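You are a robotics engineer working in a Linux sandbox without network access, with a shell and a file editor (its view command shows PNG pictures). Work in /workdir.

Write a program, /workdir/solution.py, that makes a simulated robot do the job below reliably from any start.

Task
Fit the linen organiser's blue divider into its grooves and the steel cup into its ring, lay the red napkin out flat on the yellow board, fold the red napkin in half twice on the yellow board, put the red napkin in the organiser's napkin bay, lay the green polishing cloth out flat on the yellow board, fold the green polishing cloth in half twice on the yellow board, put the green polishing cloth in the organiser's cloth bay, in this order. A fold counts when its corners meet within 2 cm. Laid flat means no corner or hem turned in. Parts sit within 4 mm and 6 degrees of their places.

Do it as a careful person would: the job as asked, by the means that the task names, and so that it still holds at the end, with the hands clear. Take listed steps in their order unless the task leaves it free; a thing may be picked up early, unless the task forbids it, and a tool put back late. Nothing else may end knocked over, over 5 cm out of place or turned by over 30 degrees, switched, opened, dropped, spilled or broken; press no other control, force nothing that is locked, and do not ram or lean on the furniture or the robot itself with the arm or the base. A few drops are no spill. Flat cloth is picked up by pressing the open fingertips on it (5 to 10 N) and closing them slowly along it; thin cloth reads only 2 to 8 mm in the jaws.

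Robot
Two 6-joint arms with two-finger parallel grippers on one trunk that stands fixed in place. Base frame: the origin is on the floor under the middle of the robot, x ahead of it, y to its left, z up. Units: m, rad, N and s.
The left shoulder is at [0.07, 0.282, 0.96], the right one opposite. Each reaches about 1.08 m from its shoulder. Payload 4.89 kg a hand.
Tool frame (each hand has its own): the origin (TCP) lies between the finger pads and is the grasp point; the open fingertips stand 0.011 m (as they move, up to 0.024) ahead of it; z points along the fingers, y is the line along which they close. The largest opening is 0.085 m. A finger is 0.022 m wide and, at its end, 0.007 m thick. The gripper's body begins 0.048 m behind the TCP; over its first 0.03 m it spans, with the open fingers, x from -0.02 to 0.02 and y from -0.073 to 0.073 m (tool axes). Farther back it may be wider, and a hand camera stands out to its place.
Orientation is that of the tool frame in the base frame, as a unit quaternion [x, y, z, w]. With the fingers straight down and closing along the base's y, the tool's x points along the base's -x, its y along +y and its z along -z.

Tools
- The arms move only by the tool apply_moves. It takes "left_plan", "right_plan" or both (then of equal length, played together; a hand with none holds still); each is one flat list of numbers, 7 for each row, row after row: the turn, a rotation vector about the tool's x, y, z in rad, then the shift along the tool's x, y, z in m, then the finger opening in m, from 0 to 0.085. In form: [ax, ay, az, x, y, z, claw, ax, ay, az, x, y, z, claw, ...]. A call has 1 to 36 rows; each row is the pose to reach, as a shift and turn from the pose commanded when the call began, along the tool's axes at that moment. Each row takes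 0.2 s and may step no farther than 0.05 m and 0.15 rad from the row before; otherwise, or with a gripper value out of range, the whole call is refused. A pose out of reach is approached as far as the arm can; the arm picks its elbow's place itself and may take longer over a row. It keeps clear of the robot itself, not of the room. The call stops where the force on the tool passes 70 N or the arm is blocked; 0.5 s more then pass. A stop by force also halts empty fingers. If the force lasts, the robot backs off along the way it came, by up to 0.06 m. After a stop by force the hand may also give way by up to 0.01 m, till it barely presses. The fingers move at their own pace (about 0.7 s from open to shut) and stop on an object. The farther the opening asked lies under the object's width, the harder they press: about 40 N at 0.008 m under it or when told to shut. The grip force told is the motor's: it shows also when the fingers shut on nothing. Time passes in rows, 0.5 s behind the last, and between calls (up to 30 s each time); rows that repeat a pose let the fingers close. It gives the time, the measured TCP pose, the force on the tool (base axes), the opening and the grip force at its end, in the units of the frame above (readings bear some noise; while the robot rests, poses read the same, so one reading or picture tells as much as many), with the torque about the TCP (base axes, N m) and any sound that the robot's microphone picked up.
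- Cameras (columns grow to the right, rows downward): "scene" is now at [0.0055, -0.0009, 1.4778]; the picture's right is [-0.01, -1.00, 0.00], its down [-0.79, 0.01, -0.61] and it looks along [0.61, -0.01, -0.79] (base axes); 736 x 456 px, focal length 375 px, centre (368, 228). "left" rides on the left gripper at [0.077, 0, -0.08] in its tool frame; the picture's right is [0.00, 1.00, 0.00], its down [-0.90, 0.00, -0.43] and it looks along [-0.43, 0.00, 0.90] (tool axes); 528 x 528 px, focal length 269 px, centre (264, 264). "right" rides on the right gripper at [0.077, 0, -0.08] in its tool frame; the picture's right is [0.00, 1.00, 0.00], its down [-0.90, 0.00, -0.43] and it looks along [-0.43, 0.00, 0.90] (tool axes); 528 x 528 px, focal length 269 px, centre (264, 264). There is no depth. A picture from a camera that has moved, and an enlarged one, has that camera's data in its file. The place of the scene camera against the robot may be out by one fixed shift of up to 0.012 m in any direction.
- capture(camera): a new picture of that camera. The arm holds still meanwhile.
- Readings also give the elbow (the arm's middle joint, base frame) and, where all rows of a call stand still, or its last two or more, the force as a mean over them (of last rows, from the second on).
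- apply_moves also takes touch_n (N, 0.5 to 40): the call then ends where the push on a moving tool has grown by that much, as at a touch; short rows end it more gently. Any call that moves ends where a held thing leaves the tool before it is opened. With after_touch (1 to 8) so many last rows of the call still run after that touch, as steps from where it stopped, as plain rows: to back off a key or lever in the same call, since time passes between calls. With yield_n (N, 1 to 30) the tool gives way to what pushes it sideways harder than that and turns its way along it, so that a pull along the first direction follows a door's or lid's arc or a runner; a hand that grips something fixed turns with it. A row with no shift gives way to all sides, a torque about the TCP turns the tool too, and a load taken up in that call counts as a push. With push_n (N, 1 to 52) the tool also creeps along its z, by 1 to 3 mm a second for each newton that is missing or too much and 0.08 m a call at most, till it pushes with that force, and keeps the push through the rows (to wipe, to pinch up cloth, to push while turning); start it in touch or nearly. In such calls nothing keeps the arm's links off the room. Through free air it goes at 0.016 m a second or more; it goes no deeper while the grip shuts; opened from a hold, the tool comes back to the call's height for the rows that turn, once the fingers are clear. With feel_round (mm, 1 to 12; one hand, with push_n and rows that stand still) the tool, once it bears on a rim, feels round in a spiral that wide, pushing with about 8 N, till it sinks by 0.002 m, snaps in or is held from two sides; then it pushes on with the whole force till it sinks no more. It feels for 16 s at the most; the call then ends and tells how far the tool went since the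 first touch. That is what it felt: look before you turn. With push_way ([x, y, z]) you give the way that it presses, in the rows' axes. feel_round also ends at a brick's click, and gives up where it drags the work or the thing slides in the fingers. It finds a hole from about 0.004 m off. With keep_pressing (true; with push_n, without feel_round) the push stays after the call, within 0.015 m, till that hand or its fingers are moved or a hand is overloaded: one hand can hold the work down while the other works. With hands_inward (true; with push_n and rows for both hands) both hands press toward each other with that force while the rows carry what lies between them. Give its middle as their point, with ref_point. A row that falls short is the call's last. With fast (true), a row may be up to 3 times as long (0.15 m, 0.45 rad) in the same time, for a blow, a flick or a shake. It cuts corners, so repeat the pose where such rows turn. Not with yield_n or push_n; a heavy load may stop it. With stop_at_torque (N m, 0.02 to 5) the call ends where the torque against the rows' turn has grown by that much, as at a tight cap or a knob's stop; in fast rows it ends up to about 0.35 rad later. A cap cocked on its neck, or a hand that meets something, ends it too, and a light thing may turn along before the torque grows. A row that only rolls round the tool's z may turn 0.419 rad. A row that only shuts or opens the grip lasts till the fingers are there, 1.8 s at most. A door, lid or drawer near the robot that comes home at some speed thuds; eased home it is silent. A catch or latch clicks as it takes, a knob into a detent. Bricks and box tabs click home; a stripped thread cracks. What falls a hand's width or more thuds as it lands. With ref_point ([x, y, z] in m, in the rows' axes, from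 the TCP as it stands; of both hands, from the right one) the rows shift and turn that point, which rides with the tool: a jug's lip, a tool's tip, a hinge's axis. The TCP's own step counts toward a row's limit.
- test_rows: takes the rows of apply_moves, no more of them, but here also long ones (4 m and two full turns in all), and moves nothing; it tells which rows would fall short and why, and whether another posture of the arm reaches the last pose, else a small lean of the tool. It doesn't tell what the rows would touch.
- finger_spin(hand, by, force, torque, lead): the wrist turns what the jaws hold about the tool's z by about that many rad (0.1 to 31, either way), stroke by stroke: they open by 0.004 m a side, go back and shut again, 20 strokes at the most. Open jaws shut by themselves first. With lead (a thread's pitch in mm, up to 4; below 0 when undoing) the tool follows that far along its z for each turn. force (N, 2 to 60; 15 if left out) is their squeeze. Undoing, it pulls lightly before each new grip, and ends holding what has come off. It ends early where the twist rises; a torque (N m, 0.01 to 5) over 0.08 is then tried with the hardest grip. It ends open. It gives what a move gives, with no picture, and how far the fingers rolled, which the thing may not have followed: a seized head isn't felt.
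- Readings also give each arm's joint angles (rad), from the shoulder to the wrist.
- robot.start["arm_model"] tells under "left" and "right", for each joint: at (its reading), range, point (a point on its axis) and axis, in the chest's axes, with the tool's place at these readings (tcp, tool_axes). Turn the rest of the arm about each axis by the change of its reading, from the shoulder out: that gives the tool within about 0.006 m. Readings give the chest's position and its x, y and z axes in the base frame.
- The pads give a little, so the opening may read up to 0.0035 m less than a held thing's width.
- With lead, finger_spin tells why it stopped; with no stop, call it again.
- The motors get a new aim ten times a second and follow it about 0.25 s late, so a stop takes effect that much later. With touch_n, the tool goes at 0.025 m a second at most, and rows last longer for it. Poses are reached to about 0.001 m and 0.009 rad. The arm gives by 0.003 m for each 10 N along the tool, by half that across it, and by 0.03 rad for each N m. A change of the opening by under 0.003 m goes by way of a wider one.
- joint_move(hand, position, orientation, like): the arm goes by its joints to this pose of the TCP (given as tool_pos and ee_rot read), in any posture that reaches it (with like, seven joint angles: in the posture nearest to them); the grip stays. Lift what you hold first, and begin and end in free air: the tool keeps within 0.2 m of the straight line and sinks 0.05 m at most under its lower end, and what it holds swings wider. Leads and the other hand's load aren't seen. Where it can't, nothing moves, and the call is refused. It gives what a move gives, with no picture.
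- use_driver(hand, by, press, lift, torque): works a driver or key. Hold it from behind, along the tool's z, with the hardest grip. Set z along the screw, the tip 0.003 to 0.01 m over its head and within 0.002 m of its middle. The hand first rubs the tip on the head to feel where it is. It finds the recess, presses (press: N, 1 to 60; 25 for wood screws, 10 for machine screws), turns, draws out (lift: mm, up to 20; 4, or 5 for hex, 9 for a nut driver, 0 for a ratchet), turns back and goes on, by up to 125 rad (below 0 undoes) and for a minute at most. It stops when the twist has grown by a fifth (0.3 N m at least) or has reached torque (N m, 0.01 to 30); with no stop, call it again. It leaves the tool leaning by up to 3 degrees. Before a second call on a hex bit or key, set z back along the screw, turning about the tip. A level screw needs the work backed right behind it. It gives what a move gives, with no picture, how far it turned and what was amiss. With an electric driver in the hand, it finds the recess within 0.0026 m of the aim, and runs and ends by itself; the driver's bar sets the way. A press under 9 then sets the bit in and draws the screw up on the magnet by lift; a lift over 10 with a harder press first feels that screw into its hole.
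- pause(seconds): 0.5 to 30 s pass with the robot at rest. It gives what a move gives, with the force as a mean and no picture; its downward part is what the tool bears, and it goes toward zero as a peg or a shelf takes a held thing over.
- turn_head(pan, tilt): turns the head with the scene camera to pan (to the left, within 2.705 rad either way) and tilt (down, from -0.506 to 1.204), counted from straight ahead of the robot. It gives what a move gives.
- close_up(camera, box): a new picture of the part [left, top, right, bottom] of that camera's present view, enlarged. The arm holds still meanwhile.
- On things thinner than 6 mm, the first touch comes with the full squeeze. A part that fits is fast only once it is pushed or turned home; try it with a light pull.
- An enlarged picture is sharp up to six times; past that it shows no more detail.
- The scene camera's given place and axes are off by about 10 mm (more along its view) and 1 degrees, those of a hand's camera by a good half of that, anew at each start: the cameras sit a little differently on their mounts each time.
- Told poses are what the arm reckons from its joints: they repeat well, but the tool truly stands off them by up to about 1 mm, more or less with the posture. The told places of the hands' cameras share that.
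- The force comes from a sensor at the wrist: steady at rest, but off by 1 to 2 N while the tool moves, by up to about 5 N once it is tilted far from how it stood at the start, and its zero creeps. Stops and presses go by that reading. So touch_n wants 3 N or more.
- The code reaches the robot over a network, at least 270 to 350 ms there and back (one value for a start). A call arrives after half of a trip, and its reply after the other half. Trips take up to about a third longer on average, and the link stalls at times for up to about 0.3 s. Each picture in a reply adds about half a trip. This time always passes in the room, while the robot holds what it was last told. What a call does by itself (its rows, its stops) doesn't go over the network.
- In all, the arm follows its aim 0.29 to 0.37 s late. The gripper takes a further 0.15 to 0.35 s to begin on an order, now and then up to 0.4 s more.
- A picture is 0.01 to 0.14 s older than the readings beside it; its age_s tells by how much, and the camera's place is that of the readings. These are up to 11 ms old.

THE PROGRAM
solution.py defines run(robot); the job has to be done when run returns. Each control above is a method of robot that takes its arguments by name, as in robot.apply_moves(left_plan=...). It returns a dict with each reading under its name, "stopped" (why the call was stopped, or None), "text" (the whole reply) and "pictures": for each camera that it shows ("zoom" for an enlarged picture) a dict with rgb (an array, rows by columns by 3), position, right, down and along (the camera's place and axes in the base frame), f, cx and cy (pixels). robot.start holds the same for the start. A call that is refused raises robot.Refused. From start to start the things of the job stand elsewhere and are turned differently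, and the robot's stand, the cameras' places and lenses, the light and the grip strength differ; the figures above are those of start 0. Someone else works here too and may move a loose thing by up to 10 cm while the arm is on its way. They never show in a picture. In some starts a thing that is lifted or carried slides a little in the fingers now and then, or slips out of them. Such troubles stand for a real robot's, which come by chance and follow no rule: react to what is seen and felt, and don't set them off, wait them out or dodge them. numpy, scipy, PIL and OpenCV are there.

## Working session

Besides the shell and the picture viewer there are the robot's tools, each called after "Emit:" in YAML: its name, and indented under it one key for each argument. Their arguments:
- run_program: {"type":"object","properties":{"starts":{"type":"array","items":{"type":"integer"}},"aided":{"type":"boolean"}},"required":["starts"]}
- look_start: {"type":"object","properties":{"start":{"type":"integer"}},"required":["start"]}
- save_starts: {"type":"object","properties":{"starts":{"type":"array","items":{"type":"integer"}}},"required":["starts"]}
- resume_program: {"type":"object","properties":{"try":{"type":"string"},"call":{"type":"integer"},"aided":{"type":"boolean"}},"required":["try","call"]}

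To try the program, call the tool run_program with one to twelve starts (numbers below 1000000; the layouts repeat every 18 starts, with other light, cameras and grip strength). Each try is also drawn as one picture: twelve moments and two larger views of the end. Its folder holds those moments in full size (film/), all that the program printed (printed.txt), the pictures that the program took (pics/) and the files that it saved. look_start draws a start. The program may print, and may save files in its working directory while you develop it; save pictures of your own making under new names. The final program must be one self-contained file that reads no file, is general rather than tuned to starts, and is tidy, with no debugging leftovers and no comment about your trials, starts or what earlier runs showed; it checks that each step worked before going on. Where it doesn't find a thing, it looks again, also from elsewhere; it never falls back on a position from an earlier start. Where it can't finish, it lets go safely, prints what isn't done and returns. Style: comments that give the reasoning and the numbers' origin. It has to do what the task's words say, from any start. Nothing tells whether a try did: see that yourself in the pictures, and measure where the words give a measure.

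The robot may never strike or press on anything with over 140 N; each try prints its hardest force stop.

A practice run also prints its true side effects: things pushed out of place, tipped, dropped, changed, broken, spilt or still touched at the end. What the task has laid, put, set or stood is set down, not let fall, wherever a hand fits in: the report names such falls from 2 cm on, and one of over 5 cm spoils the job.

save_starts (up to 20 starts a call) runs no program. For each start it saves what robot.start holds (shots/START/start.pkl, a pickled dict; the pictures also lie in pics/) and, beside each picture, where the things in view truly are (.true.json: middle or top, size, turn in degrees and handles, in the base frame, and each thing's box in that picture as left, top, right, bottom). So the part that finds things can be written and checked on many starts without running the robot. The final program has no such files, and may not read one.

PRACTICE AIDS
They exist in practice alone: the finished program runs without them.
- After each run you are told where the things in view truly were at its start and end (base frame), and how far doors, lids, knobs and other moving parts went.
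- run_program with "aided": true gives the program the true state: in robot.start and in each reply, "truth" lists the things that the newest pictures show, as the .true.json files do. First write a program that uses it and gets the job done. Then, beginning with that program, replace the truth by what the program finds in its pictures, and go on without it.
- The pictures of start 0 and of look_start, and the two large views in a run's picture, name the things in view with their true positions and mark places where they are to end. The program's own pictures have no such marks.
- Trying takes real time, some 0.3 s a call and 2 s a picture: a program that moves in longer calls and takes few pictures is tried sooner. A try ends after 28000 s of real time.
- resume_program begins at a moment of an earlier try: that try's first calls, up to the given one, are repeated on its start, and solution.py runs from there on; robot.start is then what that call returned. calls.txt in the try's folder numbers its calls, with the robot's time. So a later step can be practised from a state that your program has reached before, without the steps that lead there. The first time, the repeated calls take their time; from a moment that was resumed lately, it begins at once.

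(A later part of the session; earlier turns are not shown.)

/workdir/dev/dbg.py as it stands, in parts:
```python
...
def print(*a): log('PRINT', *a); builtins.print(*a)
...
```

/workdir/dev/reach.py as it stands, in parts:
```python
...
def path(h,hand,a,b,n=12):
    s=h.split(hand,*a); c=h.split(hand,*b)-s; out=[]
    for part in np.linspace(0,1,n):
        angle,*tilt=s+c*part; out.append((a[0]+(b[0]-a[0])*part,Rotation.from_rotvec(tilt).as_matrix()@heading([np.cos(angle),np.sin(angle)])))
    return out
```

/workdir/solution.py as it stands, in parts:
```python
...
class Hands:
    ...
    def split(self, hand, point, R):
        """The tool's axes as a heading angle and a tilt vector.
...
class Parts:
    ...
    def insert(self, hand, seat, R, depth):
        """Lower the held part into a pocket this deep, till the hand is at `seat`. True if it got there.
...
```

```bash
cd /workdir/dev/src; cat a_head.py b_*.py c_*.py | head -520
```

```text
"""Stock the linen organiser: fit the divider and the cup, then fold and stow both cloths.

All places are in the board frame. Its origin is the middle of the yellow board's top, u points to
the organiser, v runs from the napkin bay to the cloth bay, and z is up. A hand's pose is the point
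where its shut fingertips meet, with the tool's axes as the columns of a matrix.
"""
from functools import partial
from itertools import product

import cv2
import numpy as np
from scipy.spatial.transform import Rotation

U, V, UP = np.eye(3)
LEFT, RIGHT = 'left', 'right'
HANDS = (LEFT, RIGHT)

# The things' own measures (m).
BOARD = np.array([.152, .147])      # half sizes
TABLE = -.004                       # the board is 4 mm thick
LABEL = np.array([.060, .022])      # half sizes of the label on each bay's floor
DIVIDER = np.array([.0825, .0025, .0275])   # half sizes
DIVIDER_FOOT = .002                 # its lower edge while it stands in its rest
CUP_RADIUS, CUP_HEIGHT = .025, .070
CLOTHS = {'red': .25, 'green': .26}         # both are squares
# The organiser, measured from the middle between its grooves.
FLOOR, WALL, RING_TOP = .001, .031, .024
LABELS = {'red': -.090 * V, 'green': .090 * V}
BAYS = {'red': -.087 * V, 'green': .087 * V}
RING = np.array([-.1172, .1440, 0])

# The gripper (m).
OPEN = .085
FINGER = .007                       # a finger's thickness at its end
TIP = .024                          # the shut fingertips, ahead of the TCP
CAMERA = np.array([.077, 0, -.080 - TIP])   # the hand camera, from the shut fingertips
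WRIST = .266                        # the wrist, behind the shut fingertips
ROWS = 36                           # the most that one call takes


class Unfinished(Exception):
    """A step could not be done, in spite of its retries."""


def unit(v):
    return np.asarray(v, float) / np.linalg.norm(v)


def flat(p):
    return np.array([p[0], p[1], 0.])


def spin(axis, angle):
    return Rotation.from_rotvec(unit(axis) * angle).as_matrix()


def bearing(v):
    return float(np.arctan2(v[1], v[0]))


def wrap(angle, period=2 * np.pi):
    return (angle + period / 2) % period - period / 2


def heading(way, lean=0.):
    """Tool axes with the fingers down, closing across `way`, and the camera looking along it.

    A positive lean swings the fingers toward `way`.
    """
    x = -unit(flat(way))
    return np.column_stack([x, np.cross(-UP, x), -UP]) @ spin(-V, lean)


def ground(point):
    """The height of what lies under a point: the board or the table."""
    return 0. if (np.abs(point[:2]) < BOARD).all() else TABLE


def fit(residuals, guess, spread, gates):
    """Gauss-Newton fit that trusts `guess` within `spread`. Residuals that are nan or over a gate are ignored."""
    guess, spread = np.array(guess, float), np.array(spread, float)
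    x = guess.copy()
    for gate in gates:
        r = residuals(x)
        slopes = np.nan_to_num(np.column_stack([(residuals(x + step * 1e-3) - r) * 1e3 for step in np.diag(spread)]))
        r = np.nan_to_num(r, nan=gate)
        weights = np.clip(1 - (r / gate) ** 2, 0, 1) ** 2 / gate ** 2
        x = x - spread * np.linalg.solve(slopes.T @ (slopes * weights[:, None]) + np.eye(len(x)),
                                         slopes.T @ (weights * r) + (x - guess) / spread)
    return x


# ---------------------------------------------------------------- moving

class Arm:
    """One arm's kinematics in the base frame, from the model that the robot gives at the start."""

    def __init__(self, model, chest, chest_axes):
        live = [i for i, axis in enumerate(model['axis']) if np.any(axis)]
        self.rest = np.array(model['at'])[live]
        self.limits = np.array(model['range'])[live]
        self.points = np.array(model['point'])[live] @ chest_axes + chest
        self.axes = np.array([unit(model['axis'][i]) for i in live]) @ chest_axes
        self.tcp = np.array(model['tcp']) @ chest_axes + chest
        self.tool = (np.array(model['tool_axes']) @ chest_axes).T

    def forward(self, angles):
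        R, shift, points, axes = np.eye(3), np.zeros(3), [], []
        turns = Rotation.from_rotvec(self.axes * (angles - self.rest)[:, None]).as_matrix()
        for turn, point, axis in zip(turns, self.points, self.axes):
            points.append(R @ point + shift)
            axes.append(R @ axis)
            shift = shift + R @ (point - turn @ point)
            R = R @ turn
        return R @ self.tcp + shift, R @ self.tool, np.array(points), np.array(axes)

    def reaches(self, tcp, R):
        """Whether the pose has a posture with the elbow still bent and no joint at its stop."""
        angles = self.rest.copy()
        for _ in range(30):
            at, turned, points, axes = self.forward(angles)
            error = np.r_[tcp - at, Rotation.from_matrix(R @ turned.T).as_rotvec() * .3]
            if np.linalg.norm(error) < 3e-4:
                angles[5] = wrap(angles[5])
                slack = min((angles - self.limits[:, 0]).min(), (self.limits[:, 1] - angles).min())
                return angles[2] > .25 and slack > .05
            J = np.c_[np.cross(axes, at - points), axes * .3].T
            step = J.T @ np.linalg.solve(J @ J.T + 1e-4 * np.eye(6), error)
            angles += step * min(1, .5 / np.abs(step).max())
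            angles[2] = max(angles[2], .02)
        return False


class Hands:
    """Both arms, moved in the board frame. A goal is (point, axes, opening); None keeps a part."""

    PARKS = {LEFT: (np.array([-.40, .10, .19]), heading(U)), RIGHT: (np.array([.08, -.30, .19]), heading(V))}
    CLEAR = .10     # fingertips this high pass over everything on the work table

    def __init__(self, robot):
        self.robot = robot
        self.last = dict(robot.start)
        self.origin, self.axes = np.zeros(3), np.eye(3)
        self.offset = {hand: np.zeros(3) for hand in HANDS}     # where a tool truly stands, from its reading
        chest = np.array(self.last['chest position']), np.array(self.last['chest axes'])
        self.arms = {hand: Arm(self.last['arm_model'][hand], *chest) for hand in HANDS}
        self.claw = {hand: min(OPEN, self.gap(hand)) for hand in HANDS}

    def call(self, control, **arguments):
        reply = getattr(self.robot, control)(**arguments)
        self.last.update(reply)
        return reply

    def local(self, point):
        return (np.array(point) - self.origin) @ self.axes

    def rot(self, hand):
        return self.axes.T @ Rotation.from_quat(self.last[hand + '_ee_rot']).as_matrix()

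    def pos(self, hand):
        return self.local(self.last[hand + '_tool_pos']) + self.offset[hand] + self.rot(hand)[:, 2] * TIP

    def gap(self, hand):
        return self.last[hand + '_finger_gap']

    def holds(self, hand):
        """Shut on nothing, the fingers read 0; one layer of cloth reads 1.5 mm."""
        return self.claw[hand] == 0 and self.gap(hand) > .0005

    def force(self, hand):
        return np.array(self.last[hand + '_ft_force']) @ self.axes

    def reaches(self, hand, point, R):
        return self.arms[hand].reaches(self.origin + self.axes @ (point - R[:, 2] * TIP), self.axes @ R)

    def outward(self, hand, point):
        """The level way from the arm's first joint to the point."""
        return flat(point - self.local(self.arms[hand].points[0]))

    def down(self, hand):
        """Straight down, in the hand's axes."""
        return [float(x) for x in -self.rot(hand)[2]]

    def play(self, paths, **options):
        """Run each hand's list of goals as rows. Returns why it stopped early, or None."""
        count = max(map(len, paths.values()))
        for first in range(0, count, ROWS):
            plans = {}
            for hand, path in paths.items():
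                if first and np.linalg.norm(path[min(first, len(path)) - 1][0] - self.pos(hand)) > .03:
                    return 'out of reach'
                R0 = self.rot(hand)
                tcp = self.pos(hand) - R0[:, 2] * TIP
                rows = []
                for point, R, claw in (path + path[-1:] * (count - len(path)))[first:first + ROWS]:
                    rows += [*Rotation.from_matrix(R0.T @ R).as_rotvec(), *(point - R[:, 2] * TIP - tcp) @ R0, claw]
                    self.claw[hand] = claw
                plans[hand + '_plan'] = [float(x) for x in rows]
            stopped = self.call('apply_moves', **plans, **options)['stopped']
            if stopped:
                return stopped
        return None

    def split(self, hand, point, R):
        """The tool's axes as a heading angle and a tilt vector.

        The wrist cannot roll through the heading that faces the arm's own base, so the angle is
        counted from the opposite one. The wrist stands 0.127 m beside the plane of the arm.
        """
        hinge = np.cross(-UP, R[:, 2])
        sine = np.linalg.norm(hinge)
        tilt = hinge / max(sine, 1e-9) * np.arctan2(sine, -R[2, 2])
        way = -(Rotation.from_rotvec(-tilt).as_matrix() @ R)[:, 0]
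        out = self.outward(hand, point - R[:, 2] * WRIST)
        middle = bearing(out) + (1 if hand == LEFT else -1) * np.arcsin(.127 / np.linalg.norm(out))
        return np.r_[middle + wrap(bearing(way) - middle), tilt]

    def go(self, goals, step=.04, turn=.13, hold=0, **options):
        """Move the hands together along straight lines through their goals, then hold for some rows.

        `step` and `turn` are a row's; the robot allows 0.05 m and 0.15 rad.
        """
        goals = {hand: goal if isinstance(goal, list) else [goal] for hand, goal in goals.items()}
        paths = {hand: [(self.pos(hand), self.rot(hand), self.claw[hand])] for hand in goals}
        for leg in range(max(map(len, goals.values()))):
            legs, rows = {}, 1
            for hand, goal in goals.items():
                a = paths[hand][-1]
                b = [old if new is None else new for old, new in zip(a, goal[min(leg, len(goal) - 1)])]
                start = self.split(hand, *a[:2])
                change = self.split(hand, *b[:2]) - start
                angle = np.linalg.norm(change)
                rows = max(rows, (np.linalg.norm(b[0] - a[0]) + TIP * angle) / step, angle / turn)
                legs[hand] = a[0], b[0] - a[0], start, change, b[2]
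            rows = int(np.ceil(rows))
            for hand, (point, shift, start, change, claw) in legs.items():
                for part in np.arange(1, rows + 1) / rows:
                    angle, *tilt = start + change * part
                    R = Rotation.from_rotvec(tilt).as_matrix() @ heading([np.cos(angle), np.sin(angle)])
                    paths[hand].append((point + shift * part, R, claw))
        return self.play({hand: path[1:] + path[-1:] * hold for hand, path in paths.items()}, **options)

    def travel(self, goals, hold=1):
        """Go up, across and down to each hand's goal."""
        def raised(point):
            return flat(point) + UP * max(point[2], self.CLEAR)
        for inward in (0, .03):     # a stretched arm can rise only if it also draws in
            starts = {hand: self.pos(hand) - unit(self.outward(hand, self.pos(hand))) * inward for hand in goals}
            stopped = self.go({hand: [(raised(starts[hand]), None, None), (raised(point), R, claw), (point, R, claw)]
                               for hand, (point, R, claw) in goals.items()}, step=.045, hold=hold)
            if stopped and stopped != 'out of reach' and 'left the tool' not in stopped:
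                raise Unfinished('an arm was stopped on its way: ' + stopped)
            if all(np.linalg.norm(self.pos(hand) - goal[0]) < .03 for hand, goal in goals.items()):
                return

    def park(self, *hands):
        away = [hand for hand in hands if np.linalg.norm(self.pos(hand) - self.PARKS[hand][0]) > .02]
        if away:
            self.travel({hand: (*self.PARKS[hand], OPEN) for hand in away}, hold=0)

    def grip(self, claw, *hands):
        self.claw.update({hand: claw for hand in hands})
        self.call('apply_moves', **{hand + '_plan': [0.] * 6 + [float(claw)] for hand in hands})

    def press(self, hand, force, rows, **options):
        """Creep straight down until the hand pushes with this force."""
        return self.play({hand: [(self.pos(hand), self.rot(hand), self.claw[hand])] * rows},
                         push_n=force, push_way=self.down(hand), **options)


# ---------------------------------------------------------------- seeing

# Hue range (degrees) and least saturation; wide enough for the cameras' colour casts.
# The blue limit leaves out the pale blue of the next table.
COLOURS = {'yellow': (40, 72, .24), 'red': (-20, 16, .42), 'green': (110, 180, .20), 'blue': (190, 235, .34)}


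def disc(radius):
    return cv2.getStructuringElement(cv2.MORPH_ELLIPSE, (2 * radius + 1,) * 2)


def blobs(mask):
    """The outer contours in a mask, largest first."""
    found = cv2.findContours(mask.astype(np.uint8), cv2.RETR_EXTERNAL, cv2.CHAIN_APPROX_NONE)[0]
    return sorted((contour[:, 0] for contour in found), key=cv2.contourArea, reverse=True)


def rectangle(points):
    """Middle, angle of the long side and (long, short) sizes of the least rectangle round the points."""
    middle, size, angle = cv2.minAreaRect(np.float32(points)[:, :2] * 1000)
    angle = np.radians(angle) + (np.pi / 2 if size[1] > size[0] else 0)
    return flat(middle) / 1000, wrap(angle, np.pi), np.sort(size)[::-1] / 1000


def edge_ways(image, grain):
    """Cosine and sine of the gradient's doubled angle, fading to 0 for slopes under `grain`.

    Doubled, because steel is lighter than its ground here and darker there.
    """
    image = cv2.GaussianBlur(image, (0, 0), .8)
    gu, gv = (cv2.Sobel(image, cv2.CV_32F, *order, scale=1 / 8) for order in ((1, 0), (0, 1)))
    power = (gu * gu + gv * gv + grain ** 2).sum(2)
    return (gu * gu - gv * gv).sum(2) / power, (2 * gu * gv).sum(2) / power


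class View:
    """A picture with its camera, which `locate` sets in the board frame."""

    def __init__(self, camera, picture):
        self.camera, self.rgb, self.f = camera, picture['rgb'], picture['f']
        self.centre = np.array([picture['cx'], picture['cy']]) - .5
        self.told = np.array(picture['position']), np.column_stack([picture[k] for k in ('right', 'down', 'along')])
        self.outlines, self.edges = {}, None

    def locate(self, origin, axes, mount):
        """`mount` is how the camera truly sits against its told place: a shift and a turn."""
        place, R = self.told
        self.place = (place + R @ mount[:3] - origin) @ axes
        self.R = axes.T @ R @ Rotation.from_rotvec(mount[3:]).as_matrix()
        return self

    def pixels(self, points):
        seen = (points - self.place) @ self.R
        return self.centre + self.f * seen[..., :2] / np.maximum(seen[..., 2:], 1e-3)

    def cast(self, pixels, z):
        """Where the pixels' rays meet the level plane at this height."""
        rays = np.c_[(pixels - self.centre) / self.f, np.ones(len(pixels))] @ self.R.T
        return self.place + rays * ((z - self.place[2]) / np.minimum(rays[:, 2:], -1e-3))

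    def plan(self, image, z, middle, half, step):
        """The image as seen straight down on a level plane; columns follow u and rows follow v."""
        u, v = np.meshgrid(*(m + np.arange(-half, half + step / 2, step) for m in middle[:2]))
        where = self.pixels(np.dstack([u, v, np.full_like(u, z)])).astype(np.float32)
        return cv2.remap(np.float32(image), where[..., 0], where[..., 1], cv2.INTER_LINEAR)

    def mask(self, colour):
        low, high, least = COLOURS[colour]
        smooth = cv2.GaussianBlur(np.float32(self.rgb) / 255, (0, 0), .8)
        hue, saturation, value = np.moveaxis(cv2.cvtColor(smooth, cv2.COLOR_RGB2HSV), -1, 0)
        return ((hue - low) % 360 < high - low) & (saturation > least) & (value > .15)

    def outline(self, colour):
        """Points where the colour falls to half its strength, to a quarter of a pixel."""
        if colour not in self.outlines:
            r, g, b = np.moveaxis(cv2.GaussianBlur(np.float32(self.rgb), (0, 0), .7), -1, 0)
            strength = {'yellow': g - b, 'red': r - g, 'green': g - r}[colour]
            inner = cv2.erode(np.float32(self.mask(colour)), disc(1))
            level = cv2.blur(strength * inner, (21, 21)) / np.maximum(cv2.blur(inner, (21, 21)), 1e-3)
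            # The board and the labels are some 100 strong; dark things that the board lights are under 25.
            share = cv2.resize(np.where(level > 30, strength / np.maximum(level, 30), 0), None, fx=4, fy=4)
            edges = [(edge[::16] - 1.5) / 4 for edge in blobs(share > .5) if cv2.contourArea(edge) > 2000]
            self.outlines[colour] = self.within(np.vstack(edges + [np.zeros((0, 2))]))
        return self.outlines[colour]

    def within(self, pixels):
        return pixels[((pixels > 3) & (pixels < np.array(self.rgb.shape[1::-1]) - 4)).all(1)]

    def outside(self, colour, z, middle, yaw, half):
        """The colour's outline on a plane, and how many pixels it lies outside a rectangle there."""
        points = self.cast(self.outline(colour), z)
        beyond = (np.abs(((points - middle) @ spin(UP, yaw))[:, :2]) - half).max(1)
        return points, beyond * self.f / np.linalg.norm(points - self.place, axis=1)

    def board_errors(self):
        """The cloths hide the board's -u edge, so that one is left out."""
        points, errors = self.outside('yellow', 0, 0, 0, BOARD)
        return np.where(points[:, 0] > -.09, errors, np.nan)

    def label_errors(self, organiser):
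        middle, yaw = flat(organiser), organiser[2]
        return np.concatenate([self.outside(colour, FLOOR, middle + spin(UP, yaw) @ place, yaw, LABEL)[1]
                               for colour, place in LABELS.items()])

    def organiser_guess(self):
        """The organiser's (u, v, yaw) from a patch of the size of one of its labels, or None."""
        for colour, place in LABELS.items():
            for edge in blobs(cv2.morphologyEx(np.uint8(self.mask(colour)), cv2.MORPH_CLOSE, disc(2)))[:8]:
                middle, yaw, size = rectangle(self.cast(edge, FLOOR))
                if np.abs(size / LABEL / 2 - 1).max() < .17 and middle[0] > BOARD[0] and abs(yaw) < .7:
                    return np.r_[(middle - spin(UP, yaw) @ place)[:2], yaw]
        return None

    def divider_errors(self, edge, middle, R):
        """How many pixels each edge point lies outside the outline of a divider in this pose."""
        signs = np.array([(a, b, c) for a in (-1, 1) for b in (-1, 1) for c in (-1, 1)])
        corners = self.pixels(middle + (signs * DIVIDER) @ R.T)
        hull = corners[cv2.convexHull(np.float32(corners), returnPoints=False)[:, 0]]
        sides = np.roll(hull, -1, 0) - hull
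        normals = sides[:, ::-1] * [1, -1] / np.linalg.norm(sides, axis=1)[:, None]
        return (edge @ normals.T - (hull * normals).sum(1)).max(1)

    def divider_edge(self):
        pieces = [edge for edge in blobs(self.mask('blue')) if len(edge) > 60]
        return self.within(np.vstack(pieces + [np.zeros((0, 2))]))[::2]

    def upright_divider(self, foot):
        """The (u, v, yaw) of the divider, standing with its lower edge at this height, or None."""
        edge, best = self.divider_edge(), (0, None)

        def errors(x):
            return self.divider_errors(edge, flat(x) + UP * (foot + DIVIDER[2]), spin(UP, x[2]))
        for piece in blobs(self.mask('blue'))[:3]:
            top = self.cast(piece, foot + 2 * DIVIDER[2])
            middle, yaw, size = rectangle(top)
            if not .09 < size[0] < .22:
                continue
            # Cast on the plane of the top edge, the side face falls toward the camera.
            away = spin(UP, yaw) @ V
            away *= np.sign(away @ (middle - self.place))
            middle = middle + away * (size[1] / 2 - DIVIDER[1])
            pose = fit(errors, [*middle[:2], yaw], [.03, .03, .2], (30, 20, 12, 8, 5, 3, 3, 3))
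            best = max(best, ((np.abs(errors(pose)) < 2).sum() * 2 / len(piece), pose), key=lambda b: b[0])
        # The face that the yellow board lights may not show as blue, and then half the outline fits.
        return best[1] if best[0] > .33 else None

    def divider_ends(self, pose, foot):
        """Where the divider's top edge ends, along its length from `pose`; nan for an end out of view."""
        turn, along = spin(UP, pose[2]), np.arange(-.11, .11, .0002)
        line = flat(pose) + UP * (foot + 2 * DIVIDER[2]) + np.outer(along, turn @ U)
        where = np.float32([self.pixels(line + turn @ V * side) for side in (-.001, 0, .001)])
        blue = cv2.remap(np.float32(self.rgb[..., 2]) - self.rgb[..., 0], where[..., 0], where[..., 1],
                         cv2.INTER_LINEAR, borderValue=np.nan).mean(0)
        ends = []
        for order in (slice(None), slice(None, None, -1)):
            strength = np.nan_to_num(blue[order])
            near = np.argmax(strength > 45)
            # Half way between the ground and the edge's own blue, 2 to 5 mm inside.
            level = (strength[near + 10:near + 25].mean() + strength[max(near - 20, 0)]) / 2 if near < 600 else np.inf
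            first = np.argmax(strength > level)
            ends.append(along[order][first] if first > 10 and np.isfinite(blue[order][first - 10]) else np.nan)
        return np.array(ends)

    def cloth(self, colour, low=(-.5, -.4), high=(.17, .4), least=7000):
        """The outline of the largest piece of this cloth between two places, or None."""
        def above(mask):
            return np.uint8(self.plan(mask, .002, (0, 0), .5, .001) > .5)
        places = np.dstack(np.meshgrid(*[np.arange(-500, 501) / 1000] * 2))
        piece = above(self.mask(colour)) & ((places > low) & (places < high)).all(2)
        piece = cv2.morphologyEx(cv2.morphologyEx(piece, cv2.MORPH_OPEN, disc(1)), cv2.MORPH_CLOSE, disc(9))
        # The green cloth has a pale border, 10 mm wide. On the board, a hem ends where the yellow begins.
        piece = cv2.dilate(piece, np.ones((21, 21) if colour == 'green' else (1, 1)))
        piece |= cv2.dilate(piece, disc(5)) & (np.abs(places) < BOARD - .003).all(2)
        piece &= ~above(np.any([self.mask(other) for other in COLOURS if other != colour], 0))
        edges = blobs(cv2.morphologyEx(piece, cv2.MORPH_OPEN, disc(1)))
        if edges and cv2.contourArea(edges[0]) > least:
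            return np.c_[edges[0] / 1000 - .5, np.zeros(len(edges[0]))]
        return None

    def rim_scores(self, z, middle, half, step):
        """For each place in a square, the share of a circle of the cup's size that shows as an edge."""
        margin = int(round(CUP_RADIUS / step)) + 4
        ways = edge_ways(self.plan(np.sqrt(self.rgb / 255), z, middle, half + margin * step, step), 12 * step)
        u, v = np.meshgrid(*[np.arange(-margin, margin + 1) * step] * 2)
        ring = np.exp(-((np.hypot(u, v) - CUP_RADIUS + .0005) / .0012) ** 2)
        angle = 2 * np.arctan2(v, u)
        scores = sum(cv2.filter2D(part, -1, np.float32(ring * wave(angle) / ring.sum()))
                     for part, wave in zip(ways, (np.cos, np.sin)))
        return scores[margin:-margin, margin:-margin]

    def side_scores(self, places, yaw):
        """For a cup that lies at each place, how well its two sides and two ends all show as edges."""
        if self.edges is None:
            self.edges = cv2.GaussianBlur(np.dstack(edge_ways(np.sqrt(np.float32(self.rgb) / 255), .012)), (0, 0), 1.2)
            # The green cloth's checks make rectangles of all sizes.
            self.edges[cv2.erode(cv2.dilate(np.uint8(self.mask('green')), disc(7)), disc(10)) > 0] = 0
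        axis, side = spin(UP, yaw).T[:2]
        seen = self.place - places
        facing = np.arctan2(seen @ side, seen[:, 2])[:, None]
        grazing = np.arccos(CUP_RADIUS / np.hypot(seen @ side, seen[:, 2]))[:, None]
        run, ones = np.linspace(-.9, .9, 9)[None], np.ones((1, 9))
        scores = []
        for along, around in [(run, ones), (run, -ones), (ones, run * .8), (-ones, run * .8)]:
            angle = (facing + grazing * around)[..., None]
            line = self.pixels(places[:, None] + axis * along[..., None] * CUP_HEIGHT / 2
                               + (side * np.sin(angle) + UP * np.cos(angle)) * CUP_RADIUS).astype(np.float32)
            way = np.gradient(line[..., 0] + 1j * line[..., 1], axis=1)
            found = cv2.remap(self.edges, line[..., 0], line[..., 1], cv2.INTER_LINEAR) @ [1, 1j]
            scores.append(-(found / (way / np.abs(way)) ** 2).real.mean(1))
        return (np.mean(scores, 0) + np.min(scores, 0)) / 2


def lying_cup(views, middle, half):
    """The best place and axis for a cup on its side in a square, and their score from 0 to 1."""
    span = np.arange(-half, half, .004)
    places = np.array([[middle[0] + u, middle[1] + v, CUP_RADIUS + TABLE / 2] for u in span for v in span])
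    yaws = np.arange(0, np.pi, np.pi / 24)
    scores = np.array([np.mean([view.side_scores(places, yaw) for view in views], 0) for yaw in yaws])
    turn, index = np.unravel_index(scores.argmax(), scores.shape)
    return flat(places[index]), spin(UP, yaws[turn]) @ U, scores.max()


def cup_rim(views, z, middle, half, step=.001):
    """The best place for the cup's rim at this height in a square, and its score from 0 to 1."""
    scores = np.mean([view.rim_scores(z, middle, half, step) for view in views], 0)
    row, column = np.unravel_index(scores.argmax(), scores.shape)
    return flat(middle) + flat(np.array([column, row]) * step - half), scores.max()
```

```bash
cd /workdir/dev/src; cat d_eyes.py g_run.py
```

```text
class Eyes:
    """Takes pictures, and finds the board frame and how the hand cameras sit on their mounts."""

    # Camera place, heading and lean of the survey. Opposite headings tell a camera's own shift
    # from the board's, and the spread of places tells its roll from the board's turn.
    SURVEY = {
        RIGHT: [((.17, -.10, .27), V, 0), ((.26, -.07, .20), V, 0), ((.25, 0, .27), -U, 0), ((.12, .02, .20), U, 0),
                ((.03, 0, .27), U, 0), ((-.06, .04, .24), V, .2)],
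        LEFT: [((-.08, -.03, .22), V, 0), ((-.10, 0, .27), U, 0), ((-.03, .18, .27), -V, 0),
               ((.15, .05, .21), -U, -.35), ((-.12, .15, .22), U, 0), ((-.30, .02, .30), U, 0)]}
    OVER_BAYS = (.25, .02, .27), -U, -.2

    def __init__(self, hands):
        self.hands = hands
        self.mounts = {camera: np.zeros(6) for camera in (LEFT, RIGHT, 'scene')}
        self.organiser = None       # (u, v, yaw)
        self.edge = None            # the v of the table's front edge

    def placed(self, view):
        hands = self.hands
        origin = hands.origin - hands.axes @ hands.offset.get(view.camera, np.zeros(3))
        return view.locate(origin, hands.axes, self.mounts[view.camera])

    def snap(self, camera):
        return self.placed(View(camera, self.hands.call('capture', camera=camera)['pictures'][camera]))

    def look(self, hand, place, way, lean=0.):
        """Bring a hand's camera to this place and take a picture."""
        R = heading(way, lean)
        self.hands.travel({hand: (np.array(place) - R @ CAMERA, R, OPEN)})
        return self.snap(hand)

    def in_organiser(self, place):
        return flat(self.organiser) + spin(UP, self.organiser[2]) @ place

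    def sight_board(self):
        """A first board frame from the head camera, good to some 3 cm. The labels tell which way is u."""
        hands, view = self.hands, self.snap('scene')
        heights = np.arange(.55, .95, .002)     # any table's
        for edge in blobs(view.mask('yellow'))[:2]:
            # The board's known size tells its height.
            view.locate(np.zeros(3), np.eye(3), np.zeros(6))
            z = min(heights, key=lambda z: abs(rectangle(view.cast(edge, z))[2].sum() - 2 * BOARD.sum()))
            middle, yaw, size = rectangle(view.cast(edge, z))
            for quarter in range(4 if np.abs(size - 2 * BOARD).max() < .02 else 0):
                origin, axes = middle + UP * z, spin(UP, yaw + quarter * np.pi / 2)
                self.organiser = view.locate(origin, axes, np.zeros(6)).organiser_guess()
                if self.organiser is not None:
                    hands.origin, hands.axes = origin, axes
                    return True
        return False

    def find_board(self):
        hands = self.hands
        if self.sight_board():
            return
        # The hands may hide the labels: take them up and aside, then look round.
        hands.go({hand: [(flat(hands.pos(hand)) + UP * 1.08, None, None), (np.array([.5, side, 1.08]), None, None)]
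                  for hand, side in ((LEFT, .42), (RIGHT, -.5))})
        for pan, tilt in ((0, .9), (-.3, .8), (.3, .8), (-.8, .8), (.8, .8), (0, .6)):
            hands.call('turn_head', pan=pan, tilt=tilt)
            if self.sight_board():
                return
        raise Unfinished('the yellow board and the organiser were not found')

    def touch_board(self):
        """No picture from above tells the board's height from the camera's, so feel it."""
        hands = self.hands
        hands.travel({RIGHT: (np.array([.03, -.04, .07]), heading(V), 0.)})
        for _ in range(3):
            # 4 N is clear of the 2 N that the force reading may be off while the hand moves.
            if hands.go({RIGHT: (hands.pos(RIGHT) - UP * .05, None, None)}, step=.005, touch_n=4):
                hands.press(RIGHT, 4, 5)
                hands.origin = hands.origin + UP * hands.pos(RIGHT)[2]
                return
        raise Unfinished('the board was not felt where it was seen')

    def touch_edge(self):
        """Feel for the table's front edge with the shut fingertips, from the open side."""
        hands, R = self.hands, spin(U, 1.) @ heading(U)
        hands.travel({RIGHT: (np.array([.12, -BOARD[1] - .07, TABLE - .016]), R, 0.)})
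        if not hands.go({RIGHT: (hands.pos(RIGHT) + V * .07, None, None)}, step=.004, touch_n=4):
            raise Unfinished("the table's edge was not felt before the board")
        # What touches is the upper finger's outer edge.
        self.edge = hands.pos(RIGHT)[1] + FINGER * np.cos(1.)
        hands.go({RIGHT: (hands.pos(RIGHT) - V * .02, None, None)})

    def calibrate(self, views):
        """Fit the board frame, the organiser and both camera mounts to the edges in these pictures."""
        hands = self.hands
        origin, axes = hands.origin, hands.axes

        def errors(x, labels, views=views):
            hands.origin, hands.axes = origin + axes @ flat(x), axes @ spin(UP, x[2])
            self.organiser, self.mounts[LEFT], self.mounts[RIGHT] = x[3:6], x[6:12], x[12:18]
            hands.offset[LEFT] = flat(x[20:])       # the arms may differ by 2 mm; the right one sets the frame
            # Two numbers are how far each camera's blur moves an edge, in pixels.
            return np.concatenate([
                np.r_[self.placed(view).board_errors(), view.label_errors(self.organiser) if labels else []]
                - x[18 + (view.camera == RIGHT)] for view in views])
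        # A hand camera's told place is off by some 5 mm, more along its view, and by half a degree.
        spread = [.03, .03, .05] * 2 + [.005, .005, .01, .008, .008, .008] * 2 + [.3, .3, .002, .002]
        # The frame comes first, or the mounts would take up its error. The labels come last: they are
        # narrower than the first frame may be off.
        x = np.zeros(len(spread))
        x[:3] = fit(lambda frame: errors(np.r_[frame, x[3:]], False), x[:3], spread[:3],
                    (60, 60, 50, 40, 30, 30, 25, 25))
        x = fit(lambda x: errors(x, False), x, spread, (25, 25, 20, 20, 15, 12, 8, 5))
        errors(x, False)
        guesses = [guess for guess in (view.organiser_guess() for view in views) if guess is not None]
        if not guesses:
            return False
        x[3:6] = np.median(guesses, 0)
        x = fit(lambda x: errors(x, True), x, spread, (10, 8, 5, 3, 2, 2, 1.5, 1.5))
        # With a right fit, most points that lie near an edge lie on it, in every picture.
        misfits = [np.abs(errors(x, True, [view])) for view in views]
        return all((misfit < 1.5).sum() > max(20, .5 * (misfit < 10).sum()) for misfit in misfits)

    def survey(self):
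        hands = self.hands
        self.find_board()
        hands.park(*HANDS)
        self.touch_board()
        for _ in range(2):
            views = []
            for hand, stations in self.SURVEY.items():
                views += [self.look(hand, *station) for station in stations]
                hands.park(hand)
            if self.calibrate(views):
                return self.touch_edge()
        raise Unfinished('the pictures of the board and the organiser do not agree')

    def read_labels(self, views):
        """The organiser's (u, v, yaw) as these pictures show it, or None. A cloth may cover one label."""
        guesses = [guess for guess in (view.organiser_guess() for view in views) if guess is not None]
        if not guesses:
            return None
        return fit(lambda x: np.concatenate([view.label_errors(x) for view in views]),
                   np.median(guesses, 0), [.02, .02, .1], (12, 8, 5, 3, 2, 2))

    def find_organiser(self):
        """The organiser is loose, so look anew where it is. Returns the pictures."""
        self.hands.park(LEFT)
        for stations in ((((.17, -.10, .27), V), ((.12, .02, .20), U), self.OVER_BAYS), (((.12, -.05, .36), U),)):
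            views = [self.look(RIGHT, *station) for station in stations]
            organiser = self.read_labels(views)
            if organiser is not None:
                self.organiser = organiser
                return views
        raise Unfinished('the organiser was not found')


# ---------------------------------------------------------------- the job

def withdraw(hands):
    """Set down on the board whatever a hand still holds, and take both hands clear."""
    for hand, u in ((RIGHT, .08), (LEFT, -.08)):
        if hands.holds(hand):
            hands.travel({hand: (U * u + UP * hands.CLEAR, hands.rot(hand), 0.)})
            hands.go({hand: (U * u, None, None)}, step=.005, touch_n=5)
            hands.grip(OPEN, hand)
        hands.park(hand)


def run(robot):
    hands = Hands(robot)
    eyes = Eyes(hands)
    parts, cloths = Parts(hands, eyes), Cloths(hands, eyes)
    steps = {'find the board and the organiser': eyes.survey,
             'fit the divider': parts.fit_divider,
             'fit the cup': parts.fit_cup}
    for colour, name in (('red', 'the red napkin'), ('green', 'the green cloth')):
        steps[f'lay out {name}'] = partial(cloths.lay_out, colour)
        steps[f'fold {name} once'] = partial(cloths.fold_once, colour)
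        steps[f'fold {name} again'] = partial(cloths.fold_again, colour)
        steps[f'put {name} in its bay'] = partial(cloths.stow, colour)
    for done, step in enumerate(steps.values()):
        try:
            step()
        except Exception as reason:     # whatever it was, the hands still have to let go
            print(f'Stopped: {reason}. Not done: {", ".join(list(steps)[done:])}.')
            break
    try:
        if eyes.organiser is not None:      # before that there is no board frame, and nothing is held
            withdraw(hands)
    except (Unfinished, robot.Refused) as reason:
        print(f'The hands could not be taken clear: {reason}.')
```

```bash
cd /workdir; python3 - <<'E'
from PIL import Image
import glob
fs=sorted(glob.glob('runs/099_start290/pics/*_scene.png'))
W,H=736,456
im=Image.new('RGB',(W*2,H*2))
for i,f in enumerate([fs[1],fs[2],fs[3],fs[4]]):
    im.paste(Image.open(f),((i%2)*W,(i//2)*H))
im.save('sheets/s290.png')
E
```

```text
(no output)
```

View /workdir/sheets/s290.png

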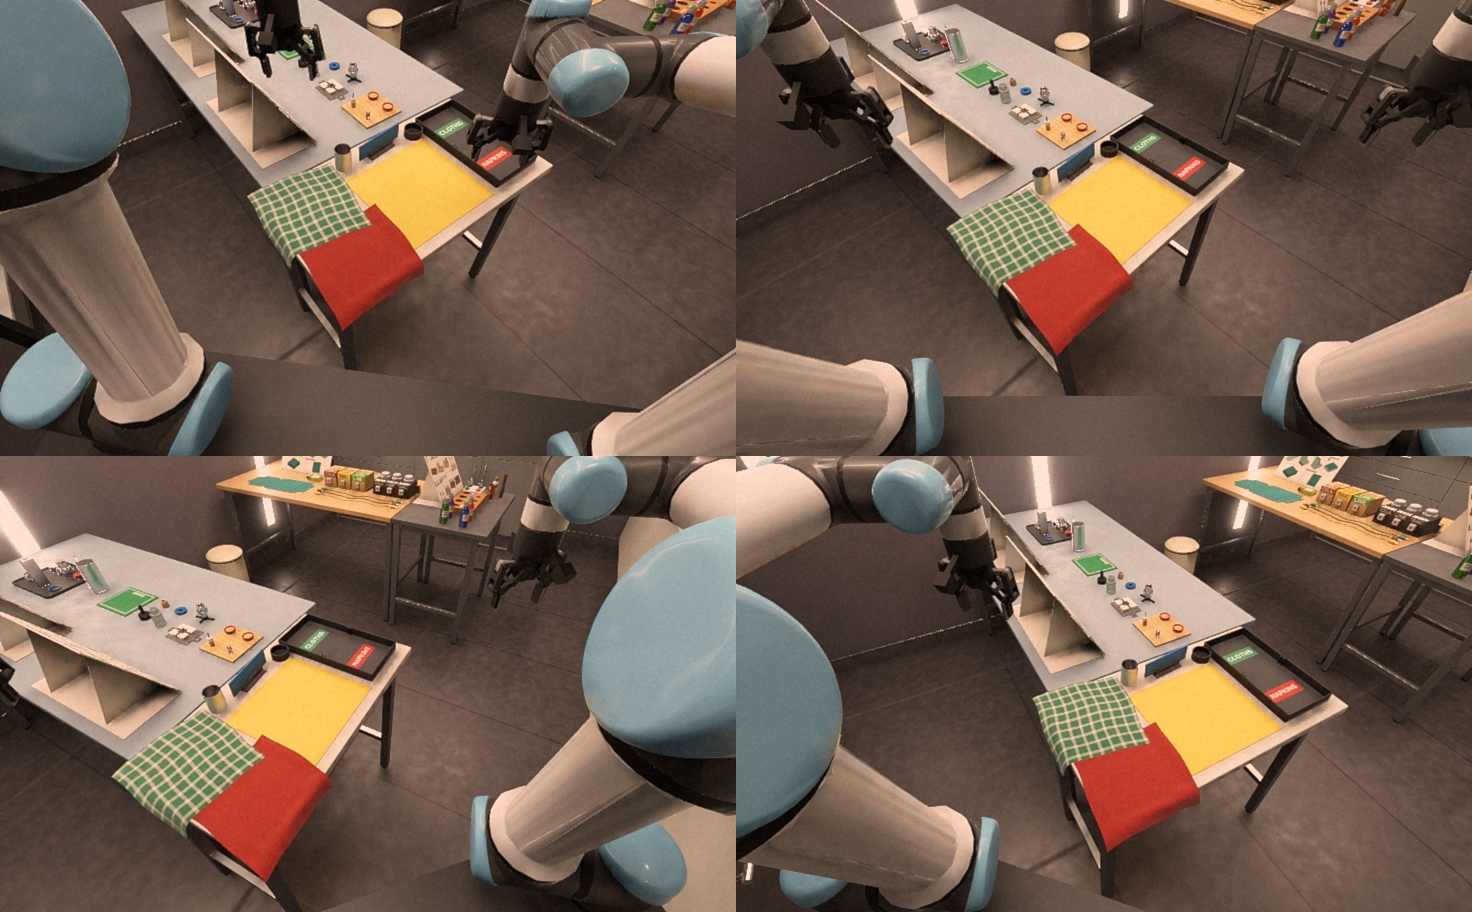

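```bash
cd /workdir; cat dev/colours.py | head -40; python3 - <<'E'
import cv2, numpy as np
from PIL import Image
rgb=np.array(Image.open('runs/099_start290/pics/004_scene.png').convert('RGB'))
sm=cv2.GaussianBlur(np.float32(rgb)/255,(0,0),.8)
hsv=cv2.cvtColor(sm,cv2.COLOR_RGB2HSV)
for name,(x,y) in dict(board=(380,200),red=(330,280),green=(270,225),table=(440,225),bluet=(230,120),div=(340,166),glabel=(402,146),rlabel=(448,170)).items():
    print(name,np.median(rgb[y-2:y+3,x-2:x+3].reshape(-1,3),0),np.median(hsv[y-2:y+3,x-2:x+3].reshape(-1,3),0))
h=hsv[170:235,350:420]
print(np.percentile(h[...,0],[5,25,50,75,95]))
E
ls shots | wc -l; ls runs | wc -l
```

```text
import pickle,glob,json,numpy as np,cv2
def project(pic, P):
    d = np.asarray(P, float) - pic['position']; z = d @ pic['along']
    return np.stack([pic['cx'] + pic['f'] * (d @ pic['right']) / z, pic['cy'] + pic['f'] * (d @ pic['down']) / z], -1)
rows=[]
for s in range(18):
    st=pickle.load(open(f'shots/{s}/start.pkl','rb')); T={t['name']:t for t in json.load(open(f'shots/{s}/pics/000_scene.true.json'))['things']}
    row=[]
    for cam in ['scene','left','right']:
        p=st['pictures'][cam]; 
        if cam=='scene':
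            c=project(p,T['yellow board']['top']).astype(int); x=int(np.clip(c[0]-20,130,600)); y=int(np.clip(c[1],100,350)); im=p['rgb'][y-100:y+100,x-130:x+130]
        else: im=cv2.resize(p['rgb'],(200,200),interpolation=cv2.INTER_AREA)
        row.append(im)
    rows.append(np.hstack(row))
im=np.vstack([np.hstack(rows[i:i+3]) for i in range(0,18,3)]); cv2.imwrite('/tmp/m.png',im[...,::-1]); print(im.shape)
board [255. 205.  96.] [41.296177    0.62261134  0.9966712 ]
red [195.  61.  45.] [6.1919856  0.76737124 0.7667253 ]
green [203. 183. 146.] [43.432564    0.27399012  0.76767313]
table [245. 204. 176.] [24.702364    0.28229088  0.96089715]
bluet [215. 189. 174.] [23.137682    0.19032153  0.83770835]
div [57. 54. 59.] [2.0247032e+02 1.6270579e-01 2.3874807e-01]
glabel [166. 174. 135.] [79.90295     0.23557505  0.72568727]
rlabel [254. 171. 148.] [13.434765    0.41298562  0.96378154]
[40.10019169 40.91265965 41.13183212 41.34408665 41.6469656 ]
38
376
```

```bash
cd /workdir; cat > dev/wb0.py <<'E'
import sys,glob,json,re,numpy as np,cv2
sys.path.insert(0,'/workdir')
from PIL import Image
import solution as S
def load(f):
    j=json.load(open(f[:-4]+'.json')); 
    return j, np.array(Image.open(f).convert('RGB'))
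if __name__=='__main__':
    j,rgb=load('runs/099_start290/pics/004_scene.png'); print(j)
    seen={}
    for d in sorted(glob.glob('runs/*_start*')):
        s=int(d.split('start')[1].split('_')[0]) if re.search(r'start\d+',d) else None
        if glob.glob(d+'/pics/000_scene.png'): seen.setdefault(s,d)
    print(len(seen))
    rows=[]
    for s,d in sorted(seen.items()):
        r=[s]
        for cam in ('scene','left','right'):
            rgb=np.float32(Image.open(f'{d}/pics/000_{cam}.png').convert('RGB'))
            sm=cv2.GaussianBlur(rgb,(0,0),2)[::4,::4].reshape(-1,3)
            ok=(sm.max(1)<245)&(sm.min(1)>25)
            r+=[np.median(sm[ok,0]/sm[ok,1]),np.median(sm[ok,2]/sm[ok,1])]
        rows.append(r)
    rows=np.array(rows); np.set_printoptions(precision=2,suppress=True,linewidth=200)
    print(np.percentile(rows[:,1:],[0,5,25,50,75,95,100],axis=0))
    o=np.argsort(rows[:,1]-rows[:,2]); print(rows[o[:6]]); print(rows[o[-8:]])
E
python3 dev/wb0.py
```

```text
{'position': [0.0063, 0.0001, 1.4787], 'right': [0.0013, -1.0, 0.0], 'down': [-0.7842, -0.001, -0.6205], 'along': [0.6205, 0.0008, -0.7842], 'f': 350.6, 'cx': 368.0, 'cy': 228.0, 'age_s': 0.027}
153
[[0.92 0.86 0.93 0.86 0.96 0.87]
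 [0.98 0.93 0.98 0.91 0.99 0.92]
 [1.03 0.96 1.02 0.94 1.04 0.95]
 [1.05 0.99 1.05 0.96 1.06 0.98]
 [1.08 1.01 1.08 0.98 1.08 1.  ]
 [1.12 1.04 1.11 1.02 1.13 1.03]
 [1.26 1.1  1.15 1.06 1.17 1.07]]
[[169.     0.92   1.08   1.03   0.98   1.05   0.99]
 [127.     0.97   1.1    0.99   1.06   1.05   1.04]
 [242.     0.95   1.06   1.05   1.01   1.05   0.98]
 [ 10.     0.98   1.07   0.99   1.02   1.02   1.03]
 [168.     0.96   1.04   1.02   0.96   0.96   1.04]
 [104.     0.96   1.03   1.06   0.96   1.07   0.99]]
[[129.     1.12   0.95   1.08   0.92   1.09   0.95]
 [291.     1.13   0.95   1.11   0.94   1.07   0.98]
 [214.     1.08   0.9    1.02   0.93   1.1    0.92]
 [113.     1.13   0.93   1.02   0.98   1.04   0.99]
 [179.     1.13   0.93   1.15   0.86   1.15   0.92]
 [241.     1.15   0.94   1.09   0.99   1.05   0.99]
 [131.     1.14   0.91   1.08   0.96   1.1    0.92]
 [290.     1.26   0.86   1.07   0.92   1.09   0.9 ]]
```

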